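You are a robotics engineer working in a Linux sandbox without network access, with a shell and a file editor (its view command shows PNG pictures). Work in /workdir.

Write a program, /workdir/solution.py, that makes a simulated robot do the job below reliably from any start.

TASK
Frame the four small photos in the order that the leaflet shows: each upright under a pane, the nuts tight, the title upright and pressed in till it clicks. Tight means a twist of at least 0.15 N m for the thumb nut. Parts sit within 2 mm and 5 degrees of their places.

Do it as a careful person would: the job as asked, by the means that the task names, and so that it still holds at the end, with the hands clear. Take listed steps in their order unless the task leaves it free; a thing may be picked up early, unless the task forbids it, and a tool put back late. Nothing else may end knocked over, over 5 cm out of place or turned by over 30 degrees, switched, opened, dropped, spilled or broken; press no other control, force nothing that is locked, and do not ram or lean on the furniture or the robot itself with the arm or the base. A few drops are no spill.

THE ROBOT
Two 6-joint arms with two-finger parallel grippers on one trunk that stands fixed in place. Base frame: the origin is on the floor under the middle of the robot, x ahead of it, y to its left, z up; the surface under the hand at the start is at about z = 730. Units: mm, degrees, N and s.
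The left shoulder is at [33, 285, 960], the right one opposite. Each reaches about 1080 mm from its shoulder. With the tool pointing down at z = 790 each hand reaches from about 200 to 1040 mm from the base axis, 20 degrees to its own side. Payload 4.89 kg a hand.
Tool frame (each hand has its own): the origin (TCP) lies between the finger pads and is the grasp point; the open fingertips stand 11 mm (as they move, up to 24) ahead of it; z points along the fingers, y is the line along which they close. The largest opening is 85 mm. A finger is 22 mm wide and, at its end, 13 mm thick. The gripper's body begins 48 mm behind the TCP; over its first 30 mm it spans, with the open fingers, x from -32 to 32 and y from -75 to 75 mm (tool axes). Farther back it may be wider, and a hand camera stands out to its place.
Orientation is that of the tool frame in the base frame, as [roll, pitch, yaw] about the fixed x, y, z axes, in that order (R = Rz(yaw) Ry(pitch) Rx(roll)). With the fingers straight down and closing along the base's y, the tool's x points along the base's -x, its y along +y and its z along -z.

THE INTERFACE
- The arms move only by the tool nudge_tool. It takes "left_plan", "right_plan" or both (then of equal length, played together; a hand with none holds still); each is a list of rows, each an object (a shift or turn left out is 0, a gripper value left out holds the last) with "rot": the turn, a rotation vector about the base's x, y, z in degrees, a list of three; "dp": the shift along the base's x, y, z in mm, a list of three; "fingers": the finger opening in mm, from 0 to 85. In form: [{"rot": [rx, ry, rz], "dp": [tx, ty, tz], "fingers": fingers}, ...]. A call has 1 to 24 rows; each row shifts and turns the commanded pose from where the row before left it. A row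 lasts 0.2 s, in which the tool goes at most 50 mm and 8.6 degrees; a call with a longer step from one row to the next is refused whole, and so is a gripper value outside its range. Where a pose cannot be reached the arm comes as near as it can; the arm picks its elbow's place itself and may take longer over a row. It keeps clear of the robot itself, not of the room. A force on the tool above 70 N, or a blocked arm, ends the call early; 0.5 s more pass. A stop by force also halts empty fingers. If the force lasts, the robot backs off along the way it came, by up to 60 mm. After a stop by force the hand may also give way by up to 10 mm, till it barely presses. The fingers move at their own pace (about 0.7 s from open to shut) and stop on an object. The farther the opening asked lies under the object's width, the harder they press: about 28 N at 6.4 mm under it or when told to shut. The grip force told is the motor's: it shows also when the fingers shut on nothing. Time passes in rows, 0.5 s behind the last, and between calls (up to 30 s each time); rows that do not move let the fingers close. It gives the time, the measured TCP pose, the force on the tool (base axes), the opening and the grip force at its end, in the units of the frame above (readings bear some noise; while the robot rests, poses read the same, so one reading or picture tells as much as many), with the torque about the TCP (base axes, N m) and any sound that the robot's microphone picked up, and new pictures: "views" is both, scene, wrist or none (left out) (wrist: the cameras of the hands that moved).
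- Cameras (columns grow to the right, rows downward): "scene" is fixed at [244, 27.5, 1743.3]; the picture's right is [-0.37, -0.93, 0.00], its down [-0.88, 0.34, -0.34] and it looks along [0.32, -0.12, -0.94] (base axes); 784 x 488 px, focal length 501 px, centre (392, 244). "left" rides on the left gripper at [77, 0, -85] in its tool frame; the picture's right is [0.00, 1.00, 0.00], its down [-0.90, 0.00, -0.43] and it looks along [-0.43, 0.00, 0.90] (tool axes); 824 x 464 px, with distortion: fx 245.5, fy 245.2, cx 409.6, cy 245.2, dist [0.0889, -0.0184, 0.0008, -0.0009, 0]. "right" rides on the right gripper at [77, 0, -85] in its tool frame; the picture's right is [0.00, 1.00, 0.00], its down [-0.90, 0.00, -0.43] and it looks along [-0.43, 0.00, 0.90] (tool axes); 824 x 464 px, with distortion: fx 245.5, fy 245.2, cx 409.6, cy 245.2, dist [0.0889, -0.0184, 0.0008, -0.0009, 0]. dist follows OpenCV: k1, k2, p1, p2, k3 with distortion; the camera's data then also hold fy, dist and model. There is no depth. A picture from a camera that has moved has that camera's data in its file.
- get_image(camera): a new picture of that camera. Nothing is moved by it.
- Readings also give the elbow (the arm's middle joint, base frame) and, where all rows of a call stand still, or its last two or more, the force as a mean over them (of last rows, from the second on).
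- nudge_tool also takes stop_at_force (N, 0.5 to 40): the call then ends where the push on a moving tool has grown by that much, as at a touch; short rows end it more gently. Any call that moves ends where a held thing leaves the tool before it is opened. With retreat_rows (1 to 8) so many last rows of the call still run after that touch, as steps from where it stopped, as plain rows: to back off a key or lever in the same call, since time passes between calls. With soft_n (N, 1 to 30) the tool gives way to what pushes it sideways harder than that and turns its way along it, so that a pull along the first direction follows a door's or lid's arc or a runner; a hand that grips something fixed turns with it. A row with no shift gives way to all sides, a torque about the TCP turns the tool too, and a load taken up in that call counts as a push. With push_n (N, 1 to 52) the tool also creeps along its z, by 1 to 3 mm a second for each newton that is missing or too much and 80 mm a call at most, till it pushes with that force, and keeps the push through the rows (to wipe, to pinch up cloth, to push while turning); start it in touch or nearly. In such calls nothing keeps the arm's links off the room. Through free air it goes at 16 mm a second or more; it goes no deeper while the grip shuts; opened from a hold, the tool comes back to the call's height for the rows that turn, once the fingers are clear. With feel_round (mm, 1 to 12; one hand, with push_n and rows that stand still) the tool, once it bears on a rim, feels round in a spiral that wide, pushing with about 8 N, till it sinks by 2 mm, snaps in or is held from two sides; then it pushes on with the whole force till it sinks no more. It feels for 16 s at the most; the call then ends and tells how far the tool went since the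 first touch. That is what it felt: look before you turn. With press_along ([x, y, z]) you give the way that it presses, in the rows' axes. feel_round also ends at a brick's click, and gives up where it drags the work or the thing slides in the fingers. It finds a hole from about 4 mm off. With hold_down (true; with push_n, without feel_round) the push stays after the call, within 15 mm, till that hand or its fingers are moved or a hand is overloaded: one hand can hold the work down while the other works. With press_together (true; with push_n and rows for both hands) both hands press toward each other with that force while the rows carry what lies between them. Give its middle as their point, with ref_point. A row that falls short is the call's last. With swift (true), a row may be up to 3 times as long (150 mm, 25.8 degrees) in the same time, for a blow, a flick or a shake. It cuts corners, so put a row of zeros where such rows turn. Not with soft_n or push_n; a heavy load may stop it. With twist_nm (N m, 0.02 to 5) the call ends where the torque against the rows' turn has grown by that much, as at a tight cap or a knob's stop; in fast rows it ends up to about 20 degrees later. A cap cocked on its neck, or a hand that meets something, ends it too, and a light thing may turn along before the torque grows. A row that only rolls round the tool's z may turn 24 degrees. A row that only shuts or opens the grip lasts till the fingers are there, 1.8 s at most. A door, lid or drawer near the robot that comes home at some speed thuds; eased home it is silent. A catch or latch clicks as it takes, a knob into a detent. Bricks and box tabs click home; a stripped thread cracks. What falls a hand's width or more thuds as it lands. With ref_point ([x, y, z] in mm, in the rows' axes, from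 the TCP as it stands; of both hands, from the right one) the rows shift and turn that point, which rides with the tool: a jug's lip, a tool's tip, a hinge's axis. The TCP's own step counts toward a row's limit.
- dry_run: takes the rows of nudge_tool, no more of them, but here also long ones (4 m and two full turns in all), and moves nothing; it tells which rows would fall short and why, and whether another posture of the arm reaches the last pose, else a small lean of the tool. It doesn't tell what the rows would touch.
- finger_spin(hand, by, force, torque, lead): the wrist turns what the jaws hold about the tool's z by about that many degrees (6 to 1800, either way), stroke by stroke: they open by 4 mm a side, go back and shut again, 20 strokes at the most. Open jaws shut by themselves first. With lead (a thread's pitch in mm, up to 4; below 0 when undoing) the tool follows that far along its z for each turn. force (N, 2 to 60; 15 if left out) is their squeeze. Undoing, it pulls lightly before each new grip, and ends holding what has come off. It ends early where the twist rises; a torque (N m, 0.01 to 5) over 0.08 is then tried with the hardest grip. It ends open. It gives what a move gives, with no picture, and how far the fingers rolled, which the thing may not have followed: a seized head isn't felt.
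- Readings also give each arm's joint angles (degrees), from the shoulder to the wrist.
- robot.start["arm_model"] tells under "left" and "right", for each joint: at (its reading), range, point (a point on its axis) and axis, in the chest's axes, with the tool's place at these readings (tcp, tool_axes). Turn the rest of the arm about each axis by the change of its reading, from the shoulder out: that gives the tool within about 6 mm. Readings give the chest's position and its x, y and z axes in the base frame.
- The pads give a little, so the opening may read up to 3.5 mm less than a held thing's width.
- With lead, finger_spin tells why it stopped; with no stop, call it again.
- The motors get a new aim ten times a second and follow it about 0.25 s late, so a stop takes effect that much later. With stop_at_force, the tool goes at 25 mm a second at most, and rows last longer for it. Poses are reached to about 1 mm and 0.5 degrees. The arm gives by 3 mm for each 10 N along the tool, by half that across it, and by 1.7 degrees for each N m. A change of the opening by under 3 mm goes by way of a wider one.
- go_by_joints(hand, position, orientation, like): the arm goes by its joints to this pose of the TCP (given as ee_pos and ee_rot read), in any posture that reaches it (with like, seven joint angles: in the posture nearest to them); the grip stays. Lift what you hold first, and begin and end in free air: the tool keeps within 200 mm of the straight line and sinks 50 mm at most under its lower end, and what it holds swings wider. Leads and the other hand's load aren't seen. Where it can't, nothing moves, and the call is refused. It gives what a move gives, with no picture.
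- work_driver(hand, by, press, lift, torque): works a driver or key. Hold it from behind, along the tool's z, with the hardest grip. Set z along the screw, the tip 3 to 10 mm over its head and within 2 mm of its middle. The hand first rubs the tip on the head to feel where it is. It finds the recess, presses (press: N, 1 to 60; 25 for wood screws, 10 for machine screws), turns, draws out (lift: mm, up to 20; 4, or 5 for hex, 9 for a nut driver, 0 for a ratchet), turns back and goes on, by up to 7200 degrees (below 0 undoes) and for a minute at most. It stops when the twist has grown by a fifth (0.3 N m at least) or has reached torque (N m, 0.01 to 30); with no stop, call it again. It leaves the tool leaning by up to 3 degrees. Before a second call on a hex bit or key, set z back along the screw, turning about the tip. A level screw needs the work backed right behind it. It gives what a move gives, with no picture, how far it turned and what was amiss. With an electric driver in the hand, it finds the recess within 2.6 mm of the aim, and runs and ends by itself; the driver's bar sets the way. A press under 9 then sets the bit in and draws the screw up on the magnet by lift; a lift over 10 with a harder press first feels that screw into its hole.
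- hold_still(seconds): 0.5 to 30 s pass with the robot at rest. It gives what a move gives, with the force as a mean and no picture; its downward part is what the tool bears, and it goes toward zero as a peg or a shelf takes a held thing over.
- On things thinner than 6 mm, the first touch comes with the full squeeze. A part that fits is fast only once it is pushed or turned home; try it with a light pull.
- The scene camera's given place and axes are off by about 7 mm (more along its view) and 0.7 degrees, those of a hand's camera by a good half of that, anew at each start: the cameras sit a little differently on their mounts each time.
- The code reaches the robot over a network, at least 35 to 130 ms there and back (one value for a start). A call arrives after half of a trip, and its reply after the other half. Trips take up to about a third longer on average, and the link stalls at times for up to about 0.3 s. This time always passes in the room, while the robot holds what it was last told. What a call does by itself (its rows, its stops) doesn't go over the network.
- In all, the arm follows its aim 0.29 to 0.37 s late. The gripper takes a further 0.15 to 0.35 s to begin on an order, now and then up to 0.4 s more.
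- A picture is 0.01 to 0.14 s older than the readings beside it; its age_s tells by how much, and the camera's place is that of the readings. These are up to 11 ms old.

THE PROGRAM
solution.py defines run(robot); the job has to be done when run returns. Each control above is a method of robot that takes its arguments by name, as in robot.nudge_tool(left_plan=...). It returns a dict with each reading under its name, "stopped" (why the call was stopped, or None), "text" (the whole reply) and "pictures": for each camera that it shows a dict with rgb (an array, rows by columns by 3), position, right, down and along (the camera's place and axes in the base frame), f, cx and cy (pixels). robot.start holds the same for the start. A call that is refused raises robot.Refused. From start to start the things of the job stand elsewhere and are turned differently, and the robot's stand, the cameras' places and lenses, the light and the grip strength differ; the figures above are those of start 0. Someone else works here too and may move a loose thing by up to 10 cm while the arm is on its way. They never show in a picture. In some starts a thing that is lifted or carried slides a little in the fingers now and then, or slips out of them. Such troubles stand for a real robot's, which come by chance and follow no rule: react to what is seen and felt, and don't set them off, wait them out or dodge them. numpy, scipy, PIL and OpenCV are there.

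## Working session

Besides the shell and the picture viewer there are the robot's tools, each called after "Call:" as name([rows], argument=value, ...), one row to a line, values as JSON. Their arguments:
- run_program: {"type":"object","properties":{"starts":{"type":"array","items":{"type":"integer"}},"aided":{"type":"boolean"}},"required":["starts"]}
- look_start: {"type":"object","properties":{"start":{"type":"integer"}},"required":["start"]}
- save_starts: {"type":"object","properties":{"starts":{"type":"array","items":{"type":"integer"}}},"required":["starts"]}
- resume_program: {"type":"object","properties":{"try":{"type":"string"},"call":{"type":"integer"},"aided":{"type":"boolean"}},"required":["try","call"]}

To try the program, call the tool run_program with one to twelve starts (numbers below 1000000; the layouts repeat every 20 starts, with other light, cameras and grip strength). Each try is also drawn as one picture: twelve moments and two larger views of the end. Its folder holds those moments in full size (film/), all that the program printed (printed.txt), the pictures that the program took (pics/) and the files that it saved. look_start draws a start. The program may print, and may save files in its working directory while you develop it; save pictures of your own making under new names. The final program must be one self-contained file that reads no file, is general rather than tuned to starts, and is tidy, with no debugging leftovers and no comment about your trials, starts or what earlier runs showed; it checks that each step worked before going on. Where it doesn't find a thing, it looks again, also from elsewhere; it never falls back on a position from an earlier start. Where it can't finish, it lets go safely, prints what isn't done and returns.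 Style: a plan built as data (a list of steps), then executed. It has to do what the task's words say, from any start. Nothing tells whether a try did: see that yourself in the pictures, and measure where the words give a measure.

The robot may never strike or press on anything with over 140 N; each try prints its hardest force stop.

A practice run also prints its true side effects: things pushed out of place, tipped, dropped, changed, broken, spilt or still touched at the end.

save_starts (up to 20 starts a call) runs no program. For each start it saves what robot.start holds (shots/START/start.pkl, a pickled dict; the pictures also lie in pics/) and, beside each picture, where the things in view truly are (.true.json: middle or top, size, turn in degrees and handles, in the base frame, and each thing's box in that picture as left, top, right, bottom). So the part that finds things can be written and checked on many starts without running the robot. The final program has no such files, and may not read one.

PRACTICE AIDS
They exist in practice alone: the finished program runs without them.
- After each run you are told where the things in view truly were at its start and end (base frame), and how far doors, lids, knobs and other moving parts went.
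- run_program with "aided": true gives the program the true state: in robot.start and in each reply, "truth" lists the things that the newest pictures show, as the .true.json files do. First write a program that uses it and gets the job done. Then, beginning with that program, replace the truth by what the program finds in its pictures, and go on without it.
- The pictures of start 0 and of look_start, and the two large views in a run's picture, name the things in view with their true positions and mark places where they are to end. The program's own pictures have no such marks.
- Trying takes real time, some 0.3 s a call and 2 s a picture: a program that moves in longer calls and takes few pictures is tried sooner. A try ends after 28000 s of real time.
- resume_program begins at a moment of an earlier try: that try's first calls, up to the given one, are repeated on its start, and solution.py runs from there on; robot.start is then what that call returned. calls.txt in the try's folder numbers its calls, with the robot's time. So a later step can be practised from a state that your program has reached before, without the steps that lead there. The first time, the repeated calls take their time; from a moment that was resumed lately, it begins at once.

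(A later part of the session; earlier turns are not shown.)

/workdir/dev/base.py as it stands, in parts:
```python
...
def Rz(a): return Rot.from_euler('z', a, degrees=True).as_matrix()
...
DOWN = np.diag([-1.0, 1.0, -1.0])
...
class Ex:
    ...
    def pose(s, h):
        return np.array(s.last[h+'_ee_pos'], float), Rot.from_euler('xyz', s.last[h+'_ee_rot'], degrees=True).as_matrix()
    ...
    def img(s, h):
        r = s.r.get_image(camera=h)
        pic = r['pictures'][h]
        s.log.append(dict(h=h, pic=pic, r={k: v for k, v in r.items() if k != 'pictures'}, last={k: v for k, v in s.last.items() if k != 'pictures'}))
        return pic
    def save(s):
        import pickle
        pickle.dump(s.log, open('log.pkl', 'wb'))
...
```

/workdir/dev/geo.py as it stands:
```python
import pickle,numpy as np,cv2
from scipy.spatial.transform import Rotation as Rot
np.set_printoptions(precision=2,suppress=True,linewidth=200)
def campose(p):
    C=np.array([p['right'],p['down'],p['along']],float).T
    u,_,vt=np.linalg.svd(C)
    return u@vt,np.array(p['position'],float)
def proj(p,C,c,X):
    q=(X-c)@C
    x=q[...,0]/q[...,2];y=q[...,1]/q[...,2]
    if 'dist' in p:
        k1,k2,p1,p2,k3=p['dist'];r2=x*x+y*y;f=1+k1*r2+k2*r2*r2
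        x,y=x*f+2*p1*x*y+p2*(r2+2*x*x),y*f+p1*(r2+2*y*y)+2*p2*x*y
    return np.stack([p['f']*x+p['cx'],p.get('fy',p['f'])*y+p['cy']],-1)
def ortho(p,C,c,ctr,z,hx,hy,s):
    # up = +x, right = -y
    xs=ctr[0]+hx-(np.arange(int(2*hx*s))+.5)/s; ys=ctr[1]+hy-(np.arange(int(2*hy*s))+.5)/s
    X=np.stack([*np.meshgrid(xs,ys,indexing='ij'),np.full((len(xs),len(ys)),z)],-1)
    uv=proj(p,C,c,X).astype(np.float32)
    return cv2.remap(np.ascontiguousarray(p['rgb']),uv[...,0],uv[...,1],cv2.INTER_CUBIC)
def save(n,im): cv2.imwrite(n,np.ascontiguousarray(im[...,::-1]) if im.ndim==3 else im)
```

```bash
cd /workdir; d=$(ls -d runs/* | tail -1); head -42 $d/printed.txt | cut -c1-130
```

```text
zero [0. 0. 0.] [0.6 0.6 0.6] [-0. -0.  0.] [11.7, 36.2, 0.0, 86.2, 122.4, 90.0, 11.7]
cycle [0. 0. 0.] [ 0.3  0.7 -0.2] [-0. -0.  0.] [11.7, 36.2, 0.0, 86.3, 122.5, 90.0, 11.7]
cycle [0. 0. 0.] [ 0.3  0.6 -0.2] [-0. -0.  0.] [11.7, 36.3, 0.0, 86.3, 122.5, 90.0, 11.7]
cycle [0. 0. 0.] [0.4 0.5 1.4] [-0. -0.  0.] [11.7, 36.1, 0.0, 86.2, 122.3, 90.0, 11.7]
cycle [0. 0. 0.] [ 0.4  0.5 -1. ] [-0. -0.  0.] [11.7, 36.3, 0.0, 86.3, 122.6, 90.0, 11.7]
cycle [0. 0. 0.] [ 1.7 -0.1  0.3] [-0. -0.  0.] [11.7, 36.4, 0.0, 86.0, 122.3, 90.0, 11.7]
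cycle [0. 0. 0.] [ 1.5 -0.8  0.1] [-0. -0.  0.] [11.8, 36.4, 0.0, 86.0, 122.3, 90.0, 11.8]
slowcycle [0. 0. 0.] [-0.5  0.4  0.3] [-0. -0.  0.] [11.7, 36.1, 0.0, 86.4, 122.6, 90.0, 11.7]
slowcycle [0. 0. 0.] [-0.2  1.1  0.2] [-0. -0.  0.] [11.7, 36.1, 0.0, 86.4, 122.6, 90.0, 11.7]
slowcycle [0. 0. 0.] [-0.4  0.4 -0.1] [-0. -0.  0.] [11.7, 36.2, 0.0, 86.5, 122.6, 90.0, 11.7]
slowcycle [0. 0. 0.] [-0.2  0.3  0.2] [-0. -0.  0.] [11.7, 36.2, 0.0, 86.4, 122.5, 90.0, 11.7]
slowcycle [0. 0. 0.] [ 0.5 -0.2  1.1] [-0. -0.  0.] [11.8, 36.2, 0.0, 86.1, 122.3, 90.0, 11.8]
slowcycle [0. 0. 0.] [ 0.7  1.  -0.2] [-0. -0.  0.] [11.7, 36.3, 0.0, 86.3, 122.5, 90.0, 11.7]
x [0.15 0.   0.  ] [-0.8  0.1 -0.1] [-0. -0.  0.] [11.8, 36.1, 0.0, 86.5, 122.6, 90.0, 11.8]
x [0.3 0.  0. ] [-0.9  0.2 -0.1] [-0. -0.  0.] [11.7, 36.2, 0.0, 86.5, 122.6, 90.0, 11.8]
x [0.45 0.   0.  ] [-0.1  0.  -0.3] [-0. -0.  0.] [11.8, 36.3, 0.0, 86.3, 122.5, 90.0, 11.8]
x [0.6 0.  0. ] [-0.3  0.  -0.2] [-0. -0.  0.] [11.8, 36.3, 0.0, 86.3, 122.5, 90.0, 11.8]
x [0.75 0.   0.  ] [-0.2  0.7  0. ] [-0. -0.  0.] [11.7, 36.3, 0.0, 86.3, 122.5, 90.0, 11.7]
x [0.9 0.  0. ] [ 0.6  0.3 -1.1] [-0. -0.  0.] [11.7, 36.5, 0.0, 86.1, 122.5, 90.0, 11.7]
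x [1.05 0.   0.  ] [ 0.5  0.2 -1.1] [-0. -0.  0.] [11.7, 36.5, 0.0, 86.1, 122.6, 90.0, 11.7]
x [1.2 0.  0. ] [0.  0.4 0. ] [-0. -0.  0.] [11.7, 36.4, 0.0, 86.1, 122.4, 90.0, 11.7]
x [1.35 0.   0.  ] [-0.2 -0.5 -0.1] [-0. -0.  0.] [11.8, 36.4, 0.0, 86.1, 122.4, 90.0, 11.8]
x [1.5 0.  0. ] [-0.4 -0.5 -0.1] [-0. -0.  0.] [11.8, 36.4, 0.0, 86.1, 122.4, 90.0, 11.8]
x [1.65 0.   0.  ] [-1.1 -0.2 -0.1] [-0. -0.  0.] [11.8, 36.3, 0.0, 86.3, 122.5, 90.0, 11.8]
x [1.8 0.  0. ] [-0.6 -0.5  0.2] [-0. -0.  0.] [11.8, 36.4, 0.0, 86.0, 122.4, 90.0, 11.8]
x [1.95 0.   0.  ] [-0.7 -0.5  0.6] [-0. -0.  0.] [11.8, 36.3, 0.0, 86.0, 122.4, 90.0, 11.8]
x [2.1 0.  0. ] [-0.8 -0.5  0.7] [-0. -0.  0.] [11.8, 36.3, 0.0, 86.0, 122.4, 90.0, 11.8]
tiny [2.11 0.   0.  ] [-0.8 -0.5  0.7] [-0. -0.  0.] [11.8, 36.3, 0.0, 86.0, 122.4, 90.0, 11.8]
tiny [2.12 0.   0.  ] [-0.8 -0.5  0.7] [-0. -0.  0.] [11.8, 36.3, 0.0, 86.0, 122.4, 90.0, 11.8]
tiny [2.13 0.   0.  ] [-0.9 -0.5  0.7] [-0. -0.  0.] [11.8, 36.3, 0.0, 86.0, 122.4, 90.0, 11.8]
tiny [2.14 0.   0.  ] [-0.8 -0.5  0.7] [-0. -0.  0.] [11.8, 36.3, 0.0, 86.0, 122.4, 90.0, 11.8]
tiny [2.15 0.   0.  ] [-0.8 -0.5  0.7] [-0. -0.  0.] [11.8, 36.3, 0.0, 86.0, 122.4, 90.0, 11.8]
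tiny [2.16 0.   0.  ] [-1.  -0.5  0.7] [-0. -0.  0.] [11.8, 36.3, 0.0, 86.0, 122.4, 90.0, 11.8]
tiny [2.17 0.   0.  ] [-0.9 -0.5  0.7] [-0. -0.  0.] [11.8, 36.3, 0.0, 86.0, 122.4, 90.0, 11.8]
tiny [2.18 0.   0.  ] [-1.  -0.5  0.7] [-0. -0.  0.] [11.8, 36.3, 0.0, 86.0, 122.4, 90.0, 11.8]
z [ 2.18  0.   -0.5 ] [-0.9 -0.5  1.2] [-0. -0.  0.] [11.8, 36.3, 0.0, 86.0, 122.4, 90.0, 11.8]
z [ 2.18  0.   -1.  ] [-0.2 -0.9  0.5] [-0. -0.  0.] [11.8, 36.5, 0.0, 85.9, 122.4, 90.0, 11.8]
z [ 2.18  0.   -1.5 ] [-0.8  0.3  0.9] [-0. -0.  0.] [11.7, 36.4, 0.0, 86.1, 122.5, 90.0, 11.7]
z [ 2.18  0.   -2.  ] [-0.7  0.4  0.5] [-0. -0.  0.] [11.7, 36.5, 0.0, 86.1, 122.6, 90.0, 11.7]
z [ 2.18  0.   -2.5 ] [-0.4 -0.9  1.1] [-0. -0.  0.] [11.8, 36.6, 0.0, 85.9, 122.5, 90.0, 11.8]
z [ 2.18  0.   -3.  ] [-0.4 -0.9  1.6] [-0. -0.  0.] [11.8, 36.6, 0.0, 85.9, 122.5, 90.0, 11.8]
z [ 2.18  0.   -3.5 ] [-0.2 -0.9  0.9] [-0. -0.  0.] [11.8, 36.7, 0.0, 86.0, 122.6, 90.0, 11.8]
```

View /tmp/a.png

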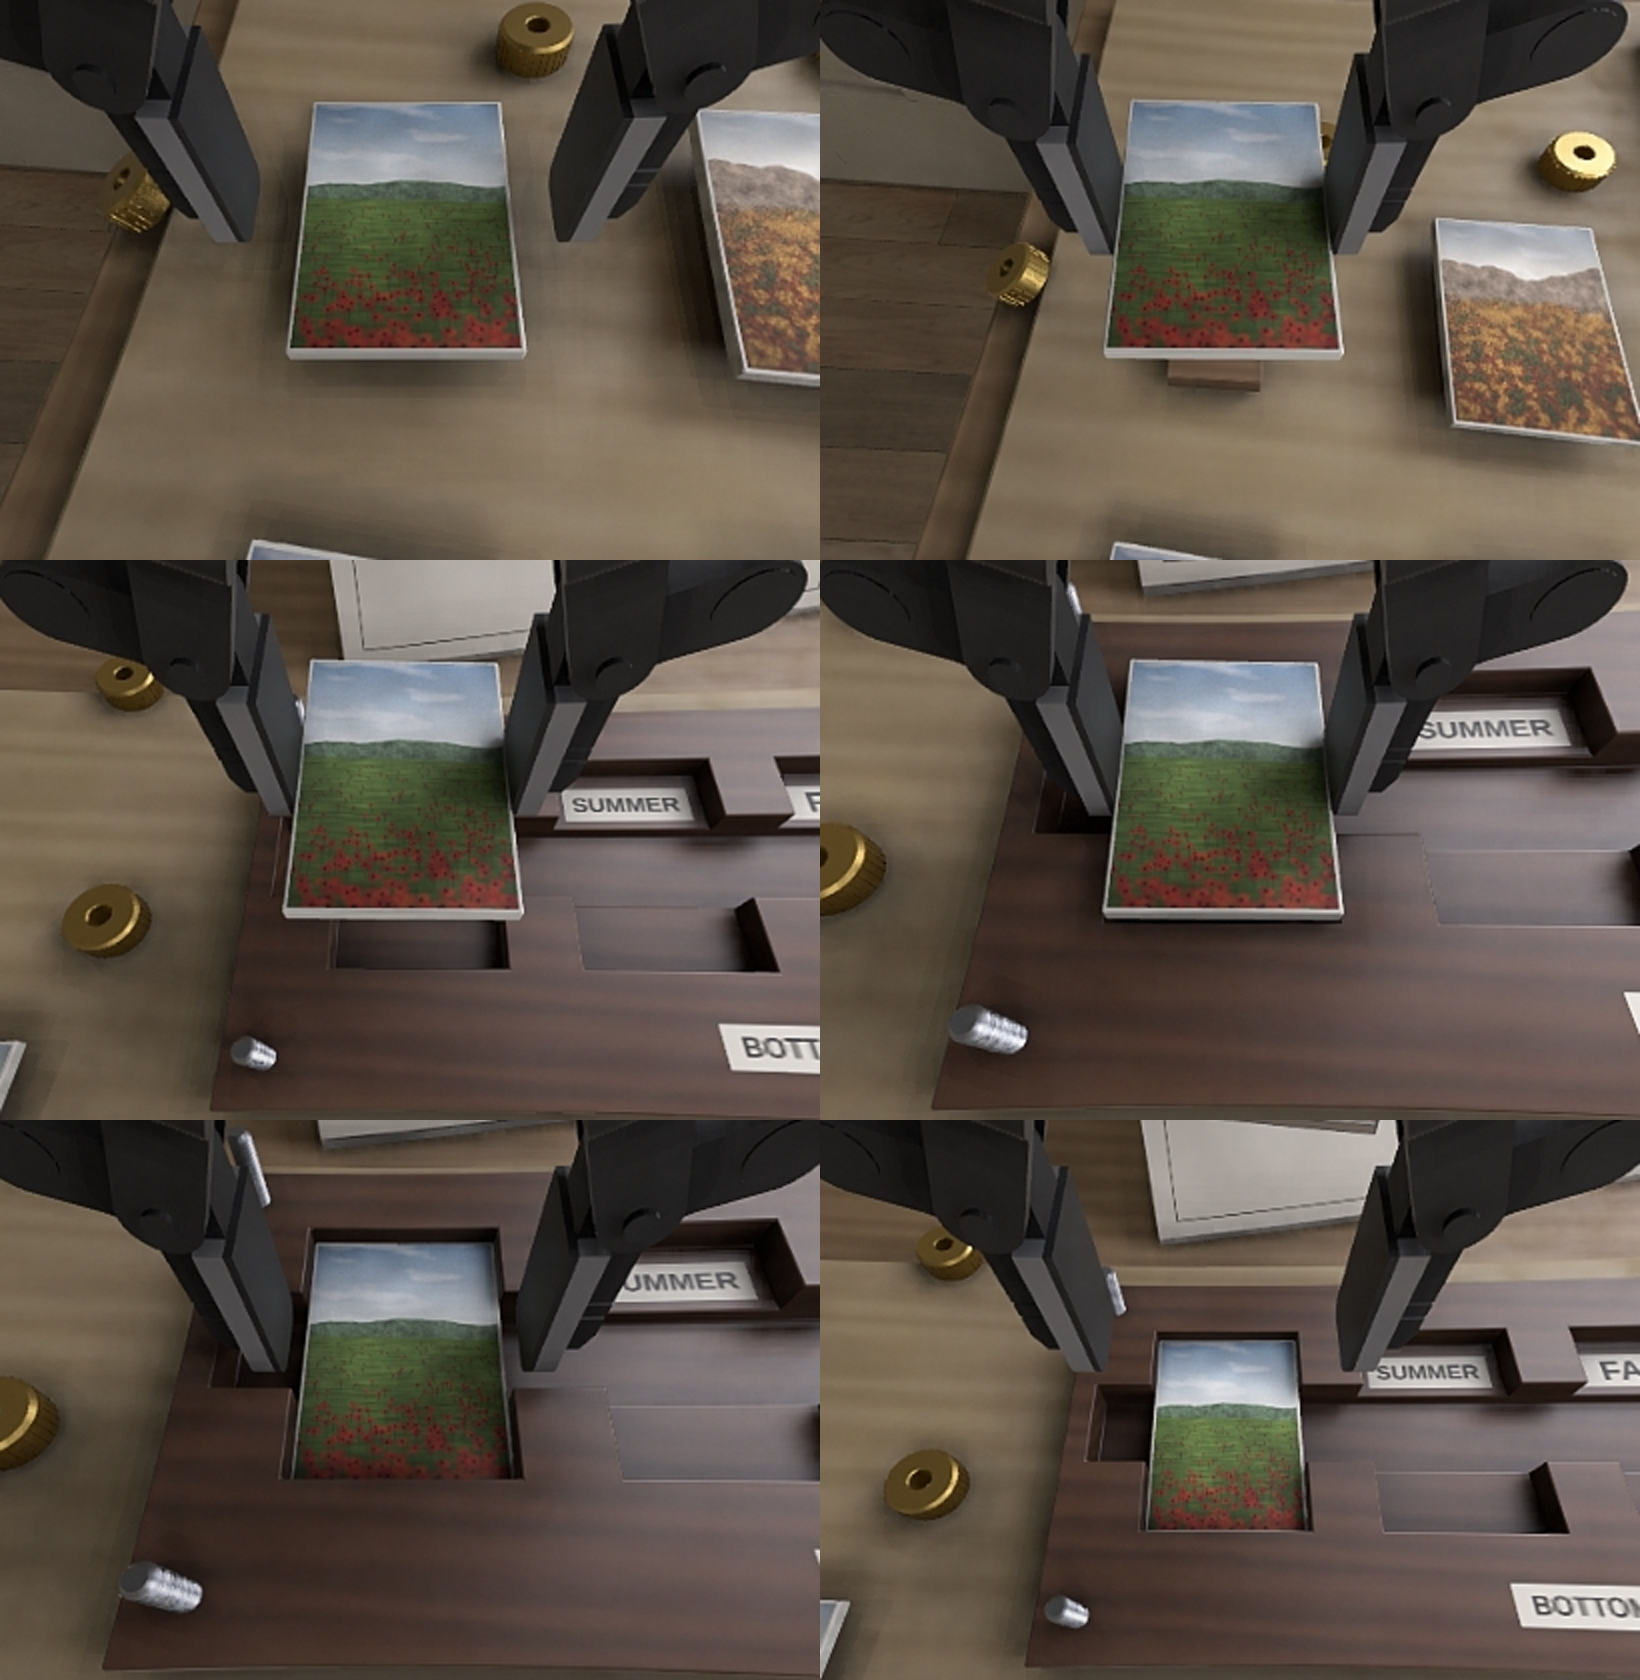

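```bash
cd /workdir && cat >> dev/base.py <<'EOF'

TIPW = [0, 20, 28.3, 40.2, 50.3, 60.4, 70.4, 85.3]; TIPZ = [24.1, 24.2, 23.6, 22.3, 20.9, 18.9, 16.4, 11.0]
def tip(w): return float(np.interp(w, TIPW, TIPZ))
class Ex2(Ex):
    def __init__(s, robot):
        super().__init__(robot)
        s.cmd = {h: list(s.pose(h)) for h in ('left', 'right')}; s.n = {'left': 1, 'right': 1}
    def show(s, tag, h):
        r = s.last
        lines = r['text'].split('\n'); k = max(i for i, l in enumerate(lines) if l.startswith('chest axes'))
        print(tag, r['t'], r[h+'_ee_pos'], r[h+'_ee_rot'], r[h+'_wrist_force'], r[h+'_moment'], r[h+'_width'], r[h+'_finger_force'], ' | '.join(lines[k+1:])[:400].replace('the force on the tool changed by as much as was asked; the commanded pose now lies on the row\'s line, as far along as the tool got', 'F'), {k: v for k, v in r.items() if not k.startswith(('left', 'right', 'chest')) and k not in ('t', 'text', 'stopped', 'pictures', 'truth')})
    def call(s, name, **k):
        s.last = getattr(s.r, name)(**k)
        return s.last
    def sync(s, h):
        s.cmd[h] = list(s.pose(h)); s.n[h] = 1
    def move(s, h, p, R=None, fingers=None, step=45, **k):
        p0, R0 = s.cmd[h]
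        R = R0 if R is None else R
        d = np.array(p, float) - p0
        rv = Rot.from_matrix(R @ R0.T).as_rotvec(degrees=True)
        n = int(max(1, np.ceil(np.linalg.norm(d)/step), np.ceil(np.linalg.norm(rv)/8.3)))
        row = {'dp': list(map(float, d/n)), 'rot': list(map(float, rv/n))}
        if fingers is not None: row['fingers'] = fingers
        while n > 0:
            m = min(n, 24); n -= m
            r = s.call('nudge_tool', **{h+'_plan': [row]*m}, **k)
            if r.get('stopped'): break
        pm, Rm = s.pose(h)
        if r.get('stopped'):
            u = d/max(np.linalg.norm(d), 1e-6)
            s.cmd[h] = [p0 + u*((pm-p0) @ u), R if np.linalg.norm(rv) < 1 else Rm]
        else:
            s.n[h] += 1; g = max(1/s.n[h], .25)
            s.cmd[h] = [np.array(p, float)*(1-g) + g*pm, R]
        return r
    def fine(s, h, p, R=None, tol=.3, tries=12):
        for i in range(tries):
            s.move(h, np.array(p, float) + [0, 0, .4*(i % 2)], R)
            if np.abs(s.pose(h)[0][:2] - p[:2]).max() < tol: break
        return i+1
    def grip(s, h, w):
        return s.call('nudge_tool', **{h+'_plan': [{'fingers': w}]})
    def truth(s, *names):
        for t in s.r.get_image(camera='scene')['truth']:
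            if any(n in t['name'] for n in names): print('   T', t['name'], t['centre'], t['yaw'], t['tilt'], t['foot_top_z'])
EOF
cat dev/base.py > solution.py && cat >> solution.py <<'EOF'

def run(robot):
    e = Ex2(robot)
    e.move('right', [500, -500, 1050])
    h = 'left'
    e.move(h, [625, 285, 820], Rz(4) @ DOWN, fingers=62)
    print(e.fine(h, [625, 285, 746.5+20.9], tol=.4))
    e.grip(h, 42); e.show('grip', h)
    g = e.pose(h)[0]; off = g - [625, 285, 749]; off[1] = 0
    e.move(h, [625, 285, 815])
    e.move(h, [714, 58, 815], DOWN)
    P = np.array([714, 58, 757.]) + off
    print('rim z', P[2])
    for d in ([0, 0], [.8, 0], [1.5, 0], [0, .8], [0, 1.5], [-1, -1], [0, 0]):
        n = e.fine(h, P + [*d, 1.5], tol=.4); e.show(('pre', d, n), h)
        e.move(h, P + [*d, -11], step=1, stop_at_force=6); e.show('down', h)
    for d in ([1.5, 1.5], [-2, 1]):
        e.move(h, P + [0, 0, 3])
        e.move(h, P + [*d, 1.5]); e.show(('pre', d), h)
        e.call('nudge_tool', left_plan=[{'dp': [0, 0, 0]}]*3, push_n=8, feel_round=3); e.show('feel', h); e.sync(h)
        e.img(h)
    e.grip(h, 56)
    e.move(h, [714, 58, 830])
    e.truth('poppy', 'back')
    e.move(h, [600, 400, 900])
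    h = 'right'
    e.move(h, [530, -50, 850], DOWN, fingers=42)
    e.fine(h, [530, -50, 750.5+23.4], tol=.4); e.show('at front', h)
    e.img(h)
    e.grip(h, 15); e.show('grip', h)
    off = e.pose(h)[0] - [530, -50, 749]; off[1] = 0
    e.move(h, [530, -50, 820], step=15); e.show('lift', h)
    e.img(h)
    e.move(h, [707, -50, 820], step=20)
    P = np.array([707, -50, 776.]) + off
    print('stud z', P[2])
    e.fine(h, P + [0, 0, 1.5], tol=.4); e.show('pre', h)
    e.img(h)
    e.move(h, P + [0, 0, -22], step=1, stop_at_force=6); e.show('down', h)
    if e.pose(h)[0][2] > P[2] - 17:
        e.call('nudge_tool', right_plan=[{'dp': [0, 0, 0]}]*3, push_n=8, feel_round=3); e.show('feel', h); e.sync(h)
    e.img(h)
    e.grip(h, 40)
    e.move(h, [707, -50, 850])
    e.img(h)
    e.truth('front', 'back', 'nut', 'title')
    e.move(h, [500, -450, 950])
    e.save()
EOF
```

```text
(no output)
```

Call:
run_program(starts=[0], aided=true)

```text
start 0: the program ran to its end; ended at 140 s after 103 calls; force stops 0; side effects: none; picture: runs/006_start0/film.png
truly, at the start (base frame, mm): pocketed back board middle [707.0, -50.0, 757.0], turned -90.0 degrees; small poppy photo middle [625.0, 285.0, 751.0], turned -86.0 degrees; acrylic pane middle [515.0, -385.0, 751.0], turned -93.0 degrees; small beach photo middle [515.0, 190.0, 751.0], turned -89.0 degrees; acrylic pane middle [515.0, -290.0, 751.0], turned -91.0 degrees; small autumn photo middle [625.0, 190.0, 751.0], turned -92.0 degrees; acrylic pane middle [625.0, -385.0, 751.0], turned -89.0 degrees; small snow photo middle [515.0, 285.0, 751.0], turned -95.0 degrees; acrylic pane middle [625.0, -290.0, 751.0], turned -87.0 degrees; four-window front middle [530.0, -50.0, 754.0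], turned -90.0 degrees; thumb nut middle [697.0, 156.0, 744.0], turned -71.0 degrees; thumb nut middle [637.0, 359.0, 739.0], turned -11.0 degrees; thumb nut middle [799.0, 173.0, 744.0], turned 41.0 degrees; thumb nut middle [699.0, 251.0, 744.0], turned 45.0 degrees; title plate middle [725.0, -264.0, 745.0], turned -122.0 degrees; seasons frame parts board middle [625.0, -50.0, 739.0], turned -90.0 degrees
truly, at the end (base frame, mm): pocketed back board middle [706.0, -49.0, 757.0], turned -89.0 degrees; small poppy photo middle [712.0, 58.0, 751.0], turned -89.0 degrees; acrylic pane middle [515.0, -385.0, 751.0], turned -93.0 degrees; small beach photo middle [515.0, 190.0, 751.0], turned -89.0 degrees; acrylic pane middle [515.0, -290.0, 751.0], turned -91.0 degrees; small autumn photo middle [625.0, 190.0, 751.0], turned -92.0 degrees; acrylic pane middle [625.0, -385.0, 751.0], turned -89.0 degrees; small snow photo middle [515.0, 285.0, 751.0], turned -95.0 degrees; acrylic pane middle [625.0, -290.0, 751.0], turned -87.0 degrees; four-window front middle [706.0, -49.0, 762.0], turned -90.0 degrees; thumb nut middle [697.0, 156.0, 744.0], turned -71.0 degrees; thumb nut middle [637.0, 359.0, 739.0], turned -11.0 degrees; thumb nut middle [799.0, 173.0, 744.0], turned 41.0 degrees; thumb nut middle [699.0, 251.0, 744.0], turned 45.0 degrees; title plate middle [725.0, -264.0, 745.0], turned -122.0 degrees; round foot middle [720.0, -545.0, 739.0], turned -90.0 degrees
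s now the measured one {'the left tool went since the first touch': [-0.4, -3.5, -8.3], 'stopped in row 3 (left hand)': 'it sank and bears again, or is held from two sides; the commanded pose is now the measured one'}
('pre', [-2, 1]) 98.4 [711.8, 58.4, 777.1] [-180.0, -1.1, -179.4] [0.4, -0.4, -0.1] [0.04, 0.03, 0.02] 50.4 27.3  {}
feel 104.8 [711.1, 60.0, 765.1] [-179.8, 0.0, -179.5] [0.3, -0.5, 0.9] [0.06, -0.01, 0.02] 50.4 27.6 stopped in row 3 (left hand): it sank and bears again, or is held from two sides; the commanded pose is now the measured one {'the left tool went since the first touch': [0.3, 2.1, -8.0], 'stopped in row 3 (left hand)': 'it sank and bears again, or is held from two sides; the commanded pose is now the measured one'}
   T pocketed back board [706.0, -48.0, 757.0] -89.0 0 [739.0, 776.0]
   T small poppy photo [711.0, 60.0, 751.0] -89.0 0 [749.0, 753.0]
at front 120.1 [530.4, -49.6, 774.6] [-179.9, -0.2, -180.0] [-0.5, -0.9, 0.4] [-0.02, -0.01, 0.0] 41.9 0.1  {}
grip 121.6 [530.4, -49.6, 774.6] [-179.8, -0.1, 179.9] [0.6, -0.4, 0.0] [0.09, 0.09, 0.03] 29.0 27.4  {}
lift 123.2 [529.8, -49.8, 820.0] [-179.9, -0.2, -180.0] [-0.3, -0.5, -1.8] [0.02, 0.0, -0.02] 29.0 27.8  {}
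stud z 801.6
pre 126.8 [707.4, -50.3, 802.9] [180.0, 0.1, 180.0] [-0.1, 0.2, -1.6] [0.03, -0.03, 0.01] 29.0 27.9  {}
down 129.2 [706.6, -49.3, 800.1] [-180.0, 0.0, -179.7] [0.6, 0.9, -0.9] [-0.08, -0.04, 0.06] 29.0 27.7 stopped in row 8 (right hand): F {'stopped in row 8 (right hand)': "the force on the tool changed by as much as was asked; the commanded pose now lies on the row's line, as far along as the tool got"}
feel 133.1 [705.9, -49.1, 782.4] [179.4, 0.0, -179.7] [0.1, -0.1, 1.0] [0.16, 0.13, 0.02] 29.0 27.8 stopped in row 3 (right hand): it sank and bears again, or is held from two sides; the commanded pose is now the measured one {'the right tool went since the first touch': [-1.1, 0.5, -18.1], 'stopped in row 3 (right hand)': 'it sank and bears again, or is held from two sides; the commanded pose is now the measured one'}
   T pocketed back board [706.0, -49.0, 757.0] -89.0 0 [739.0, 776.0]
   T four-window front [706.0, -49.0, 762.0] -90.0 0 [757.0, 767.0]
   T thumb nut [697.0, 156.0, 744.0] -71.0 0 [739.0, 749.0]
   T thumb nut [637.0, 359.0, 739.0] -11.0 31 [728.0, 751.0]
   T thumb nut [799.0, 173.0, 744.0] 41.0 0 [739.0, 749.0]
   T thumb nut [699.0, 251.0, 744.0] 45.0 0 [739.0, 749.0]
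   T title plate [725.0, -264.0, 745.0] -122.0 0 [739.0, 751.0]
```

```bash
cd /workdir; d=$(ls -d runs/* | tail -1); cat $d/printed.txt | head -24; tail -2 $d/calls.txt
```

```text
1
grip 7.0 [624.7, 285.3, 766.5] [179.9, -0.1, -175.9] [0.3, 0.8, 0.0] [-0.04, 0.01, -0.02] 50.4 27.0  {}
rim z 774.5
('pre', [0, 0], 12) 23.2 [713.8, 58.3, 776.3] [179.9, 0.1, -179.8] [-0.3, 0.2, 0.7] [0.0, 0.02, 0.04] 50.4 26.6  {}
down 26.6 [714.4, 58.2, 766.1] [-179.9, -0.1, -179.8] [-0.8, 0.6, 5.1] [-0.08, 0.13, 0.0] 50.4 27.2  {}
('pre', [0.8, 0], 3) 29.4 [714.4, 58.1, 775.4] [179.9, 0.1, -179.8] [-0.5, -0.6, -0.5] [0.0, -0.01, 0.0] 50.4 27.0  {}
down 32.8 [714.7, 58.3, 766.1] [-179.7, -0.2, -179.9] [-0.7, -1.9, 0.4] [-0.11, 0.03, -0.04] 50.4 27.1 stopped in row 13 (left hand): F {'stopped in row 13 (left hand)': "the force on the tool changed by as much as was asked; the commanded pose now lies on the row's line, as far along as the tool got"}
('pre', [1.5, 0], 12) 44.2 [714.3, 57.6, 775.5] [-179.8, -0.1, -179.8] [0.6, 0.2, 0.2] [0.0, 0.0, 0.02] 50.4 27.2  {}
down 47.6 [714.8, 58.1, 766.2] [-179.8, -0.1, -180.0] [-1.8, -1.2, 6.1] [-0.13, 0.1, -0.03] 50.4 27.4  {}
('pre', [0, 0.8], 7) 54.2 [713.6, 58.8, 776.1] [179.9, 0.0, -179.9] [0.1, 0.5, 0.4] [0.03, -0.01, 0.02] 50.4 27.5  {}
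down 57.7 [713.4, 59.0, 766.4] [179.9, -0.1, -179.9] [-0.6, -0.1, 1.7] [-0.03, 0.06, -0.01] 50.4 27.5 stopped in row 13 (left hand): F {'stopped in row 13 (left hand)': "the force on the tool changed by as much as was asked; the commanded pose now lies on the row's line, as far along as the tool got"}
('pre', [0, 1.5], 11) 68.1 [713.4, 59.8, 775.1] [179.9, 0.0, -179.9] [0.0, -0.4, 0.2] [0.0, -0.04, 0.0] 50.4 27.0  {}
down 71.4 [714.4, 60.4, 766.3] [-179.9, 0.0, -179.9] [0.2, -1.2, 3.5] [-0.1, 0.08, 0.01] 50.4 27.3  {}
('pre', [-1, -1], 6) 77.1 [712.4, 56.9, 776.8] [179.9, 0.0, -179.9] [0.5, -0.3, 0.0] [-0.02, 0.0, -0.01] 50.4 27.8  {}
down 79.2 [712.7, 58.2, 773.6] [179.9, 0.0, -180.0] [0.0, -0.7, -0.3] [0.0, 0.02, -0.02] 50.4 26.9 stopped in row 8 (left hand): F {'stopped in row 8 (left hand)': "the force on the tool changed by as much as was asked; the commanded pose now lies on the row's line, as far along as the tool got"}
('pre', [0, 0], 5) 83.9 [713.8, 57.8, 775.8] [179.9, 0.0, -179.9] [0.7, 0.0, -0.5] [-0.01, -0.03, 0.01] 50.4 27.4  {}
down 85.7 [714.4, 57.9, 774.1] [179.9, 0.0, -179.9] [0.9, 0.6, -0.3] [-0.03, 0.0, -0.01] 50.4 27.3 stopped in row 6 (left hand): F {'stopped in row 6 (left hand)': "the force on the tool changed by as much as was asked; the commanded pose now lies on the row's line, as far along as the tool got"}
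('pre', [1.5, 1.5]) 87.5 [715.7, 59.6, 775.8] [179.9, 0.0, -179.9] [-0.6, 0.1, -0.4] [-0.03, 0.0, 0.0] 50.4 27.1  {}
feel 96.4 [715.3, 55.8, 765.1] [-180.0, -1.1, -179.5] [-0.6, -0.4, 1.6] [0.02, -0.04, 0.01] 50.4 27.1 stopped in row 3 (left hand): it sank and bears again, or is held from two sides; the commanded pose is now the measured one {'the left tool went since the first touch': [-0.4, -3.5, -8.3], 'stopped in row 3 (left hand)': 'it sank and bears again, or is held from two sides; the commanded pose is now the measured one'}
('pre', [-2, 1]) 98.4 [711.8, 58.4, 777.1] [-180.0, -1.1, -179.4] [0.4, -0.4, -0.1] [0.04, 0.03, 0.02] 50.4 27.3  {}
feel 104.8 [711.1, 60.0, 765.1] [-179.8, 0.0, -179.5] [0.3, -0.5, 0.9] [0.06, -0.01, 0.02] 50.4 27.6 stopped in row 3 (left hand): it sank and bears again, or is held from two sides; the commanded pose is now the measured one {'the left tool went since the first touch': [0.3, 2.1, -8.0], 'stopped in row 3 (left hand)': 'it sank and bears again, or is held from two sides; the commanded pose is now the measured one'}
   T pocketed back board [706.0, -48.0, 757.0] -89.0 0 [739.0, 776.0]
   T small poppy photo [711.0, 60.0, 751.0] -89.0 0 [749.0, 753.0]
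at front 120.1 [530.4, -49.6, 774.6] [-179.9, -0.2, -180.0] [-0.5, -0.9, 0.4] [-0.02, -0.01, 0.0] 41.9 0.1  {}
102 136.5 s get_image
103 139.6 s nudge_tool
```

```bash
cd /workdir && sed -i "s/, {k: v for k, v in r.items() if not k.startswith(('left', 'right', 'chest')) and k not in ('t', 'text', 'stopped', 'pictures', 'truth')})/, [k for k in r if not k.startswith(('left', 'right', 'chest', 'stopped')) and k not in ('t', 'text', 'pictures', 'truth')])/" dev/base.py && cat dev/base.py > solution.py && cat >> solution.py <<'EOF'

def run(robot):
    e = Ex2(robot)
    h = 'left'
    e.move(h, [699, 251, 820], DOWN, fingers=40)
    e.img(h)
    T = [t for t in e.log[-1]['r']['truth'] if 'nut' in t['name'] and t['tilt'] == 0]
    c = np.array(min(T, key=lambda t: np.hypot(t['centre'][0]-699, t['centre'][1]-251))['centre'])
    print(c)
    e.move(h, [*c[:2], 800])
    e.fine(h, np.array([*c[:2], 741+24.1]), tol=.5, tries=4)
    e.grip(h, 10); e.show('grip', h)
    off = e.pose(h)[0] - [*c[:2], 739]; off[1] = 0
    e.move(h, [*c[:2], 820]); e.show('lift', h)
    P = np.array([651.2, 98.5, 776]) + off
    print('stud z', P[2])
    e.move(h, P + [0, 0, 20]); e.img(h)
    e.fine(h, P + [0, 0, 2], tol=.4, tries=5); e.show('pre', h)
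    e.img(h)
    e.move(h, P + [0, 0, -8], step=1, stop_at_force=5); e.show('down', h)
    e.call('nudge_tool', left_plan=[{'dp': [0, 0, 0]}]*3, push_n=8, feel_round=2); e.show('feel', h); e.sync(h)
    e.img(h)
    for i in range(4):
        e.call('finger_spin', hand=h, by=1800, lead=1.0, torque=0.25); e.show('spin', h); e.sync(h)
        e.truth('nut', 'back')
        if 'twist' in e.last['text']: break
    e.img(h)
    e.move(h, e.pose(h)[0] + [0, 0, 50])
    e.img(h)
    e.move(h, [600, 400, 900], DOWN)
    h = 'right'
    e.move(h, [725, -264, 830], Rz(-32+90) @ DOWN, fingers=34)
    e.img(h)
    e.fine(h, np.array([725, -264, 746+24.1]), tol=.5, tries=4)
    e.grip(h, 5); e.show('grip', h)
    e.img(h)
    off = e.pose(h)[0][2] - 739
    e.move(h, [725, -264, 830]); e.img(h)
    P = np.array([705.6-46, -49.4, 767+off])
    print('rim z', P[2])
    e.move(h, P + [0, 0, 20], Rz(90.5) @ DOWN); e.img(h)
    e.fine(h, P + [0, 0, 2], tol=.4, tries=5); e.show('pre', h); e.img(h)
    e.call('nudge_tool', right_plan=[{'dp': [0, 0, 0]}]*3, push_n=10, feel_round=2); e.show('feel', h); e.sync(h)
    e.img(h); e.truth('title')
    e.grip(h, 30)
    e.move(h, P + [0, 0, 20], fingers=0)
    e.move(h, P + [0, 0, -6], step=2, stop_at_force=4); e.show('touch', h)
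    for f in (15, 25, 40):
        e.call('nudge_tool', right_plan=[{'dp': [0, 0, 0]}]*4, push_n=f); e.show('push', h); e.sync(h)
        if 'click' in e.last['text']: break
    e.move(h, P + [0, 0, 50], fingers=60)
    e.img(h); e.truth('title', 'front')
    e.save()
EOF
```

```text
(no output)
```

Call:
resume_program(try="006_start0", call=103, aided=true)

```text
start 0: the program ran to its end; ended at 257 s after 60 calls; force stops 0; side effects: none; picture: runs/007_start0/film.png
truly, at the start (base frame, mm): pocketed back board middle [707.0, -50.0, 757.0], turned -90.0 degrees; small poppy photo middle [625.0, 285.0, 751.0], turned -86.0 degrees; acrylic pane middle [515.0, -385.0, 751.0], turned -93.0 degrees; small beach photo middle [515.0, 190.0, 751.0], turned -89.0 degrees; acrylic pane middle [515.0, -290.0, 751.0], turned -91.0 degrees; small autumn photo middle [625.0, 190.0, 751.0], turned -92.0 degrees; acrylic pane middle [625.0, -385.0, 751.0], turned -89.0 degrees; small snow photo middle [515.0, 285.0, 751.0], turned -95.0 degrees; acrylic pane middle [625.0, -290.0, 751.0], turned -87.0 degrees; four-window front middle [530.0, -50.0, 754.0], turned -90.0 degrees; thumb nut middle [697.0, 156.0, 744.0], turned -71.0 degrees; thumb nut middle [637.0, 359.0, 739.0], turned -11.0 degrees; thumb nut middle [799.0, 173.0, 744.0], turned 41.0 degrees; thumb nut middle [699.0, 251.0, 744.0], turned 45.0 degrees; title plate middle [725.0, -264.0, 745.0], turned -122.0 degrees; seasons frame parts board middle [625.0, -50.0, 739.0], turned -90.0 degrees
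truly, at the end (base frame, mm): pocketed back board middle [711.0, -50.0, 757.0], turned -91.0 degrees; small poppy photo middle [720.0, 58.0, 751.0], turned -91.0 degrees; acrylic pane middle [515.0, -385.0, 751.0], turned -93.0 degrees; small beach photo middle [515.0, 190.0, 751.0], turned -89.0 degrees; acrylic pane middle [515.0, -290.0, 751.0], turned -91.0 degrees; small autumn photo middle [625.0, 190.0, 751.0], turned -92.0 degrees; acrylic pane middle [625.0, -385.0, 751.0], turned -89.0 degrees; small snow photo middle [515.0, 285.0, 751.0], turned -95.0 degrees; acrylic pane middle [625.0, -290.0, 751.0], turned -87.0 degrees; four-window front middle [709.0, -62.0, 772.0], turned -84.0 degrees; thumb nut middle [697.0, 156.0, 744.0], turned -71.0 degrees; thumb nut middle [637.0, 359.0, 739.0], turned -11.0 degrees; thumb nut middle [799.0, 173.0, 744.0], turned 41.0 degrees; thumb nut middle [687.0, 122.0, 744.0], turned 44.0 degrees; title plate middle [658.0, -47.0, 775.0], turned -89.0 degrees; seasons frame parts board middle [625.0, -50.0, 739.0], turned -90.0 degrees
1, 0.01, 0.0] 0.0 23.3 fingers rolled: 0.0 | strokes: 0 | stopped: the jaws are shut, and hold nothing ['fingers rolled', 'strokes']
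   T pocketed back board [708.0, -50.0, 757.0] -91.0 0 [739.0, 776.0]
   T thumb nut [697.0, 156.0, 744.0] -71.0 0 [739.0, 749.0]
   T thumb nut [637.0, 359.0, 739.0] -11.0 31 [728.0, 750.0]
   T thumb nut [799.0, 173.0, 744.0] 41.0 0 [739.0, 749.0]
   T thumb nut [686.0, 122.0, 744.0] 44.0 180 [739.0, 749.0]
spin 204.9 [655.9, 99.7, 799.9] [-179.9, -0.5, -169.8] [0.1, -0.1, -0.4] [-0.01, 0.0, -0.02] 0.0 22.6 fingers rolled: 0.0 | strokes: 0 | stopped: the jaws are shut, and hold nothing ['fingers rolled', 'strokes']
   T pocketed back board [708.0, -50.0, 757.0] -91.0 0 [739.0, 776.0]
   T thumb nut [697.0, 156.0, 744.0] -71.0 0 [739.0, 749.0]
   T thumb nut [637.0, 359.0, 739.0] -11.0 31 [728.0, 750.0]
   T thumb nut [799.0, 173.0, 744.0] 41.0 0 [739.0, 749.0]
   T thumb nut [686.0, 122.0, 744.0] 44.0 180 [739.0, 749.0]
spin 207.2 [655.9, 99.7, 799.9] [-179.9, -0.5, -169.8] [-0.4, -0.5, -0.4] [0.01, -0.01, -0.03] 0.0 22.3 fingers rolled: 0.0 | strokes: 0 | stopped: the jaws are shut, and hold nothing ['fingers rolled', 'strokes']
   T pocketed back board [708.0, -50.0, 757.0] -91.0 0 [739.0, 776.0]
   T thumb nut [697.0, 156.0, 744.0] -71.0 0 [739.0, 749.0]
   T thumb nut [637.0, 359.0, 739.0] -11.0 31 [728.0, 750.0]
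   T thumb nut [799.0, 173.0, 744.0] 41.0 0 [739.0, 749.0]
   T thumb nut [686.0, 122.0, 744.0] 44.0 180 [739.0, 749.0]
grip 219.1 [725.6, -264.0, 770.2] [-179.9, 0.0, -121.8] [0.4, 0.2, 0.3] [0.01, 0.0, 0.0] 16.2 27.6  []
rim z 798.2
pre 227.2 [659.3, -49.0, 801.1] [-179.7, 0.2, -89.5] [-1.5, 0.5, 5.8] [0.15, 0.0, 0.06] 16.2 27.9  []
feel 244.3 [660.1, -48.3, 800.3] [-179.8, -0.1, -88.9] [-3.7, -1.9, 10.0] [0.02, 0.04, 0.0] 16.2 27.6  ['the right tool went since the first touch']
   T title plate [660.0, -49.0, 775.0] -89.0 2 [768.0, 782.0]
touch 250.6 [660.3, -49.2, 805.6] [-179.7, -0.1, -89.8] [0.8, 0.0, 1.5] [-0.03, 0.0, 0.0] 0.0 22.3 stopped in row 8 (right hand): F []
push 252.1 [660.5, -48.8, 804.7] [-179.4, 0.1, -89.8] [-0.3, 0.2, 14.3] [0.04, -0.02, 0.03] 0.0 18.0  []
push 253.7 [660.3, -48.5, 804.4] [-179.3, 0.1, -89.8] [-1.8, -0.7, 24.9] [0.01, 0.03, 0.07] 0.0 17.4  []
push 255.2 [660.4, -48.1, 804.2] [-179.2, 0.1, -89.8] [-4.9, -2.0, 39.0] [-0.04, 0.1, 0.08] 0.0 17.8  []
   T four-window front [709.0, -62.0, 772.0] -84.0 9 [754.0, 791.0]
   T title plate [658.0, -47.0, 775.0] -89.0 9 [768.0, 782.0]
```

```bash
cd /workdir; d=$(ls -d runs/* | tail -1); cat $d/printed.txt | head -44; tail -2 $d/calls.txt
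```

```text
[699. 251. 744.]
grip 158.1 [698.8, 251.6, 765.2] [-179.9, -0.1, 180.0] [0.6, -0.3, 0.3] [-0.01, -0.01, -0.01] 22.1 28.1  []
lift 159.2 [698.8, 252.8, 821.3] [-179.9, -0.1, 180.0] [0.1, 0.8, 0.4] [-0.02, 0.04, -0.03] 22.1 28.3  []
stud z 802.2
pre 163.9 [650.6, 98.4, 803.9] [-179.9, -0.1, 180.0] [-0.8, 0.4, 0.0] [-0.01, 0.01, -0.04] 22.1 27.8  []
down 165.7 [650.7, 98.3, 801.9] [-179.9, 0.0, 180.0] [1.1, 0.1, -0.2] [0.01, -0.04, 0.02] 22.1 28.0 stopped in row 5 (left hand): F []
feel 179.8 [649.5, 99.1, 795.6] [179.9, -0.1, -179.9] [-0.5, -0.2, 0.7] [0.03, 0.01, 0.02] 22.1 28.4 stopped in row 3 (left hand): it sank and bears again, or is held from two sides; the commanded pose is now the measured one ['the left tool went since the first touch']
spin 200.1 [655.8, 99.8, 799.9] [-179.9, -0.5, -169.8] [0.5, -0.9, 0.7] [0.02, -0.02, -0.01] 0.0 22.4 fingers rolled: 170.0 | strokes: 2 | stopped: the grip shut on nothing ['fingers rolled', 'strokes']
   T pocketed back board [708.0, -50.0, 757.0] -91.0 0 [739.0, 776.0]
   T thumb nut [697.0, 156.0, 744.0] -71.0 0 [739.0, 749.0]
   T thumb nut [637.0, 359.0, 739.0] -11.0 31 [728.0, 750.0]
   T thumb nut [799.0, 173.0, 744.0] 41.0 0 [739.0, 749.0]
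   T thumb nut [686.0, 122.0, 744.0] 44.0 180 [739.0, 749.0]
spin 202.5 [655.9, 99.7, 799.9] [-179.9, -0.5, -169.8] [-0.5, 0.1, -0.6] [0.01, 0.01, 0.0] 0.0 23.3 fingers rolled: 0.0 | strokes: 0 | stopped: the jaws are shut, and hold nothing ['fingers rolled', 'strokes']
   T pocketed back board [708.0, -50.0, 757.0] -91.0 0 [739.0, 776.0]
   T thumb nut [697.0, 156.0, 744.0] -71.0 0 [739.0, 749.0]
   T thumb nut [637.0, 359.0, 739.0] -11.0 31 [728.0, 750.0]
   T thumb nut [799.0, 173.0, 744.0] 41.0 0 [739.0, 749.0]
   T thumb nut [686.0, 122.0, 744.0] 44.0 180 [739.0, 749.0]
spin 204.9 [655.9, 99.7, 799.9] [-179.9, -0.5, -169.8] [0.1, -0.1, -0.4] [-0.01, 0.0, -0.02] 0.0 22.6 fingers rolled: 0.0 | strokes: 0 | stopped: the jaws are shut, and hold nothing ['fingers rolled', 'strokes']
   T pocketed back board [708.0, -50.0, 757.0] -91.0 0 [739.0, 776.0]
   T thumb nut [697.0, 156.0, 744.0] -71.0 0 [739.0, 749.0]
   T thumb nut [637.0, 359.0, 739.0] -11.0 31 [728.0, 750.0]
   T thumb nut [799.0, 173.0, 744.0] 41.0 0 [739.0, 749.0]
   T thumb nut [686.0, 122.0, 744.0] 44.0 180 [739.0, 749.0]
spin 207.2 [655.9, 99.7, 799.9] [-179.9, -0.5, -169.8] [-0.4, -0.5, -0.4] [0.01, -0.01, -0.03] 0.0 22.3 fingers rolled: 0.0 | strokes: 0 | stopped: the jaws are shut, and hold nothing ['fingers rolled', 'strokes']
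   T pocketed back board [708.0, -50.0, 757.0] -91.0 0 [739.0, 776.0]
   T thumb nut [697.0, 156.0, 744.0] -71.0 0 [739.0, 749.0]
   T thumb nut [637.0, 359.0, 739.0] -11.0 31 [728.0, 750.0]
   T thumb nut [799.0, 173.0, 744.0] 41.0 0 [739.0, 749.0]
   T thumb nut [686.0, 122.0, 744.0] 44.0 180 [739.0, 749.0]
grip 219.1 [725.6, -264.0, 770.2] [-179.9, 0.0, -121.8] [0.4, 0.2, 0.3] [0.01, 0.0, 0.0] 16.2 27.6  []
rim z 798.2
pre 227.2 [659.3, -49.0, 801.1] [-179.7, 0.2, -89.5] [-1.5, 0.5, 5.8] [0.15, 0.0, 0.06] 16.2 27.9  []
feel 244.3 [660.1, -48.3, 800.3] [-179.8, -0.1, -88.9] [-3.7, -1.9, 10.0] [0.02, 0.04, 0.0] 16.2 27.6  ['the right tool went since the first touch']
   T title plate [660.0, -49.0, 775.0] -89.0 2 [768.0, 782.0]
touch 250.6 [660.3, -49.2, 805.6] [-179.7, -0.1, -89.8] [0.8, 0.0, 1.5] [-0.03, 0.0, 0.0] 0.0 22.3 stopped in row 8 (right hand): F []
push 252.1 [660.5, -48.8, 804.7] [-179.4, 0.1, -89.8] [-0.3, 0.2, 14.3] [0.04, -0.02, 0.03] 0.0 18.0  []
push 253.7 [660.3, -48.5, 804.4] [-179.3, 0.1, -89.8] [-1.8, -0.7, 24.9] [0.01, 0.03, 0.07] 0.0 17.4  []
push 255.2 [660.4, -48.1, 804.2] [-179.2, 0.1, -89.8] [-4.9, -2.0, 39.0] [-0.04, 0.1, 0.08] 0.0 17.8  []
   T four-window front [709.0, -62.0, 772.0] -84.0 9 [754.0, 791.0]
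   T title plate [658.0, -47.0, 775.0] -89.0 9 [768.0, 782.0]
162 257.0 s get_image
163 257.1 s get_image
```

```bash
cd /workdir/dev; python3 -c "
from geo import *
L=pickle.load(open('../runs/007_start0/log.pkl','rb'))
print(len(L))
ims=[cv2.resize(L[i]['pic']['rgb'][::-1,::-1][40:340,190:640],None,fx=1.2,fy=1.2,interpolation=cv2.INTER_CUBIC) for i in range(1,13)]
save('/tmp/a.png',np.vstack([np.hstack(ims[i:i+3]) for i in (0,3,6,9)]))
"
```

```text
13
```

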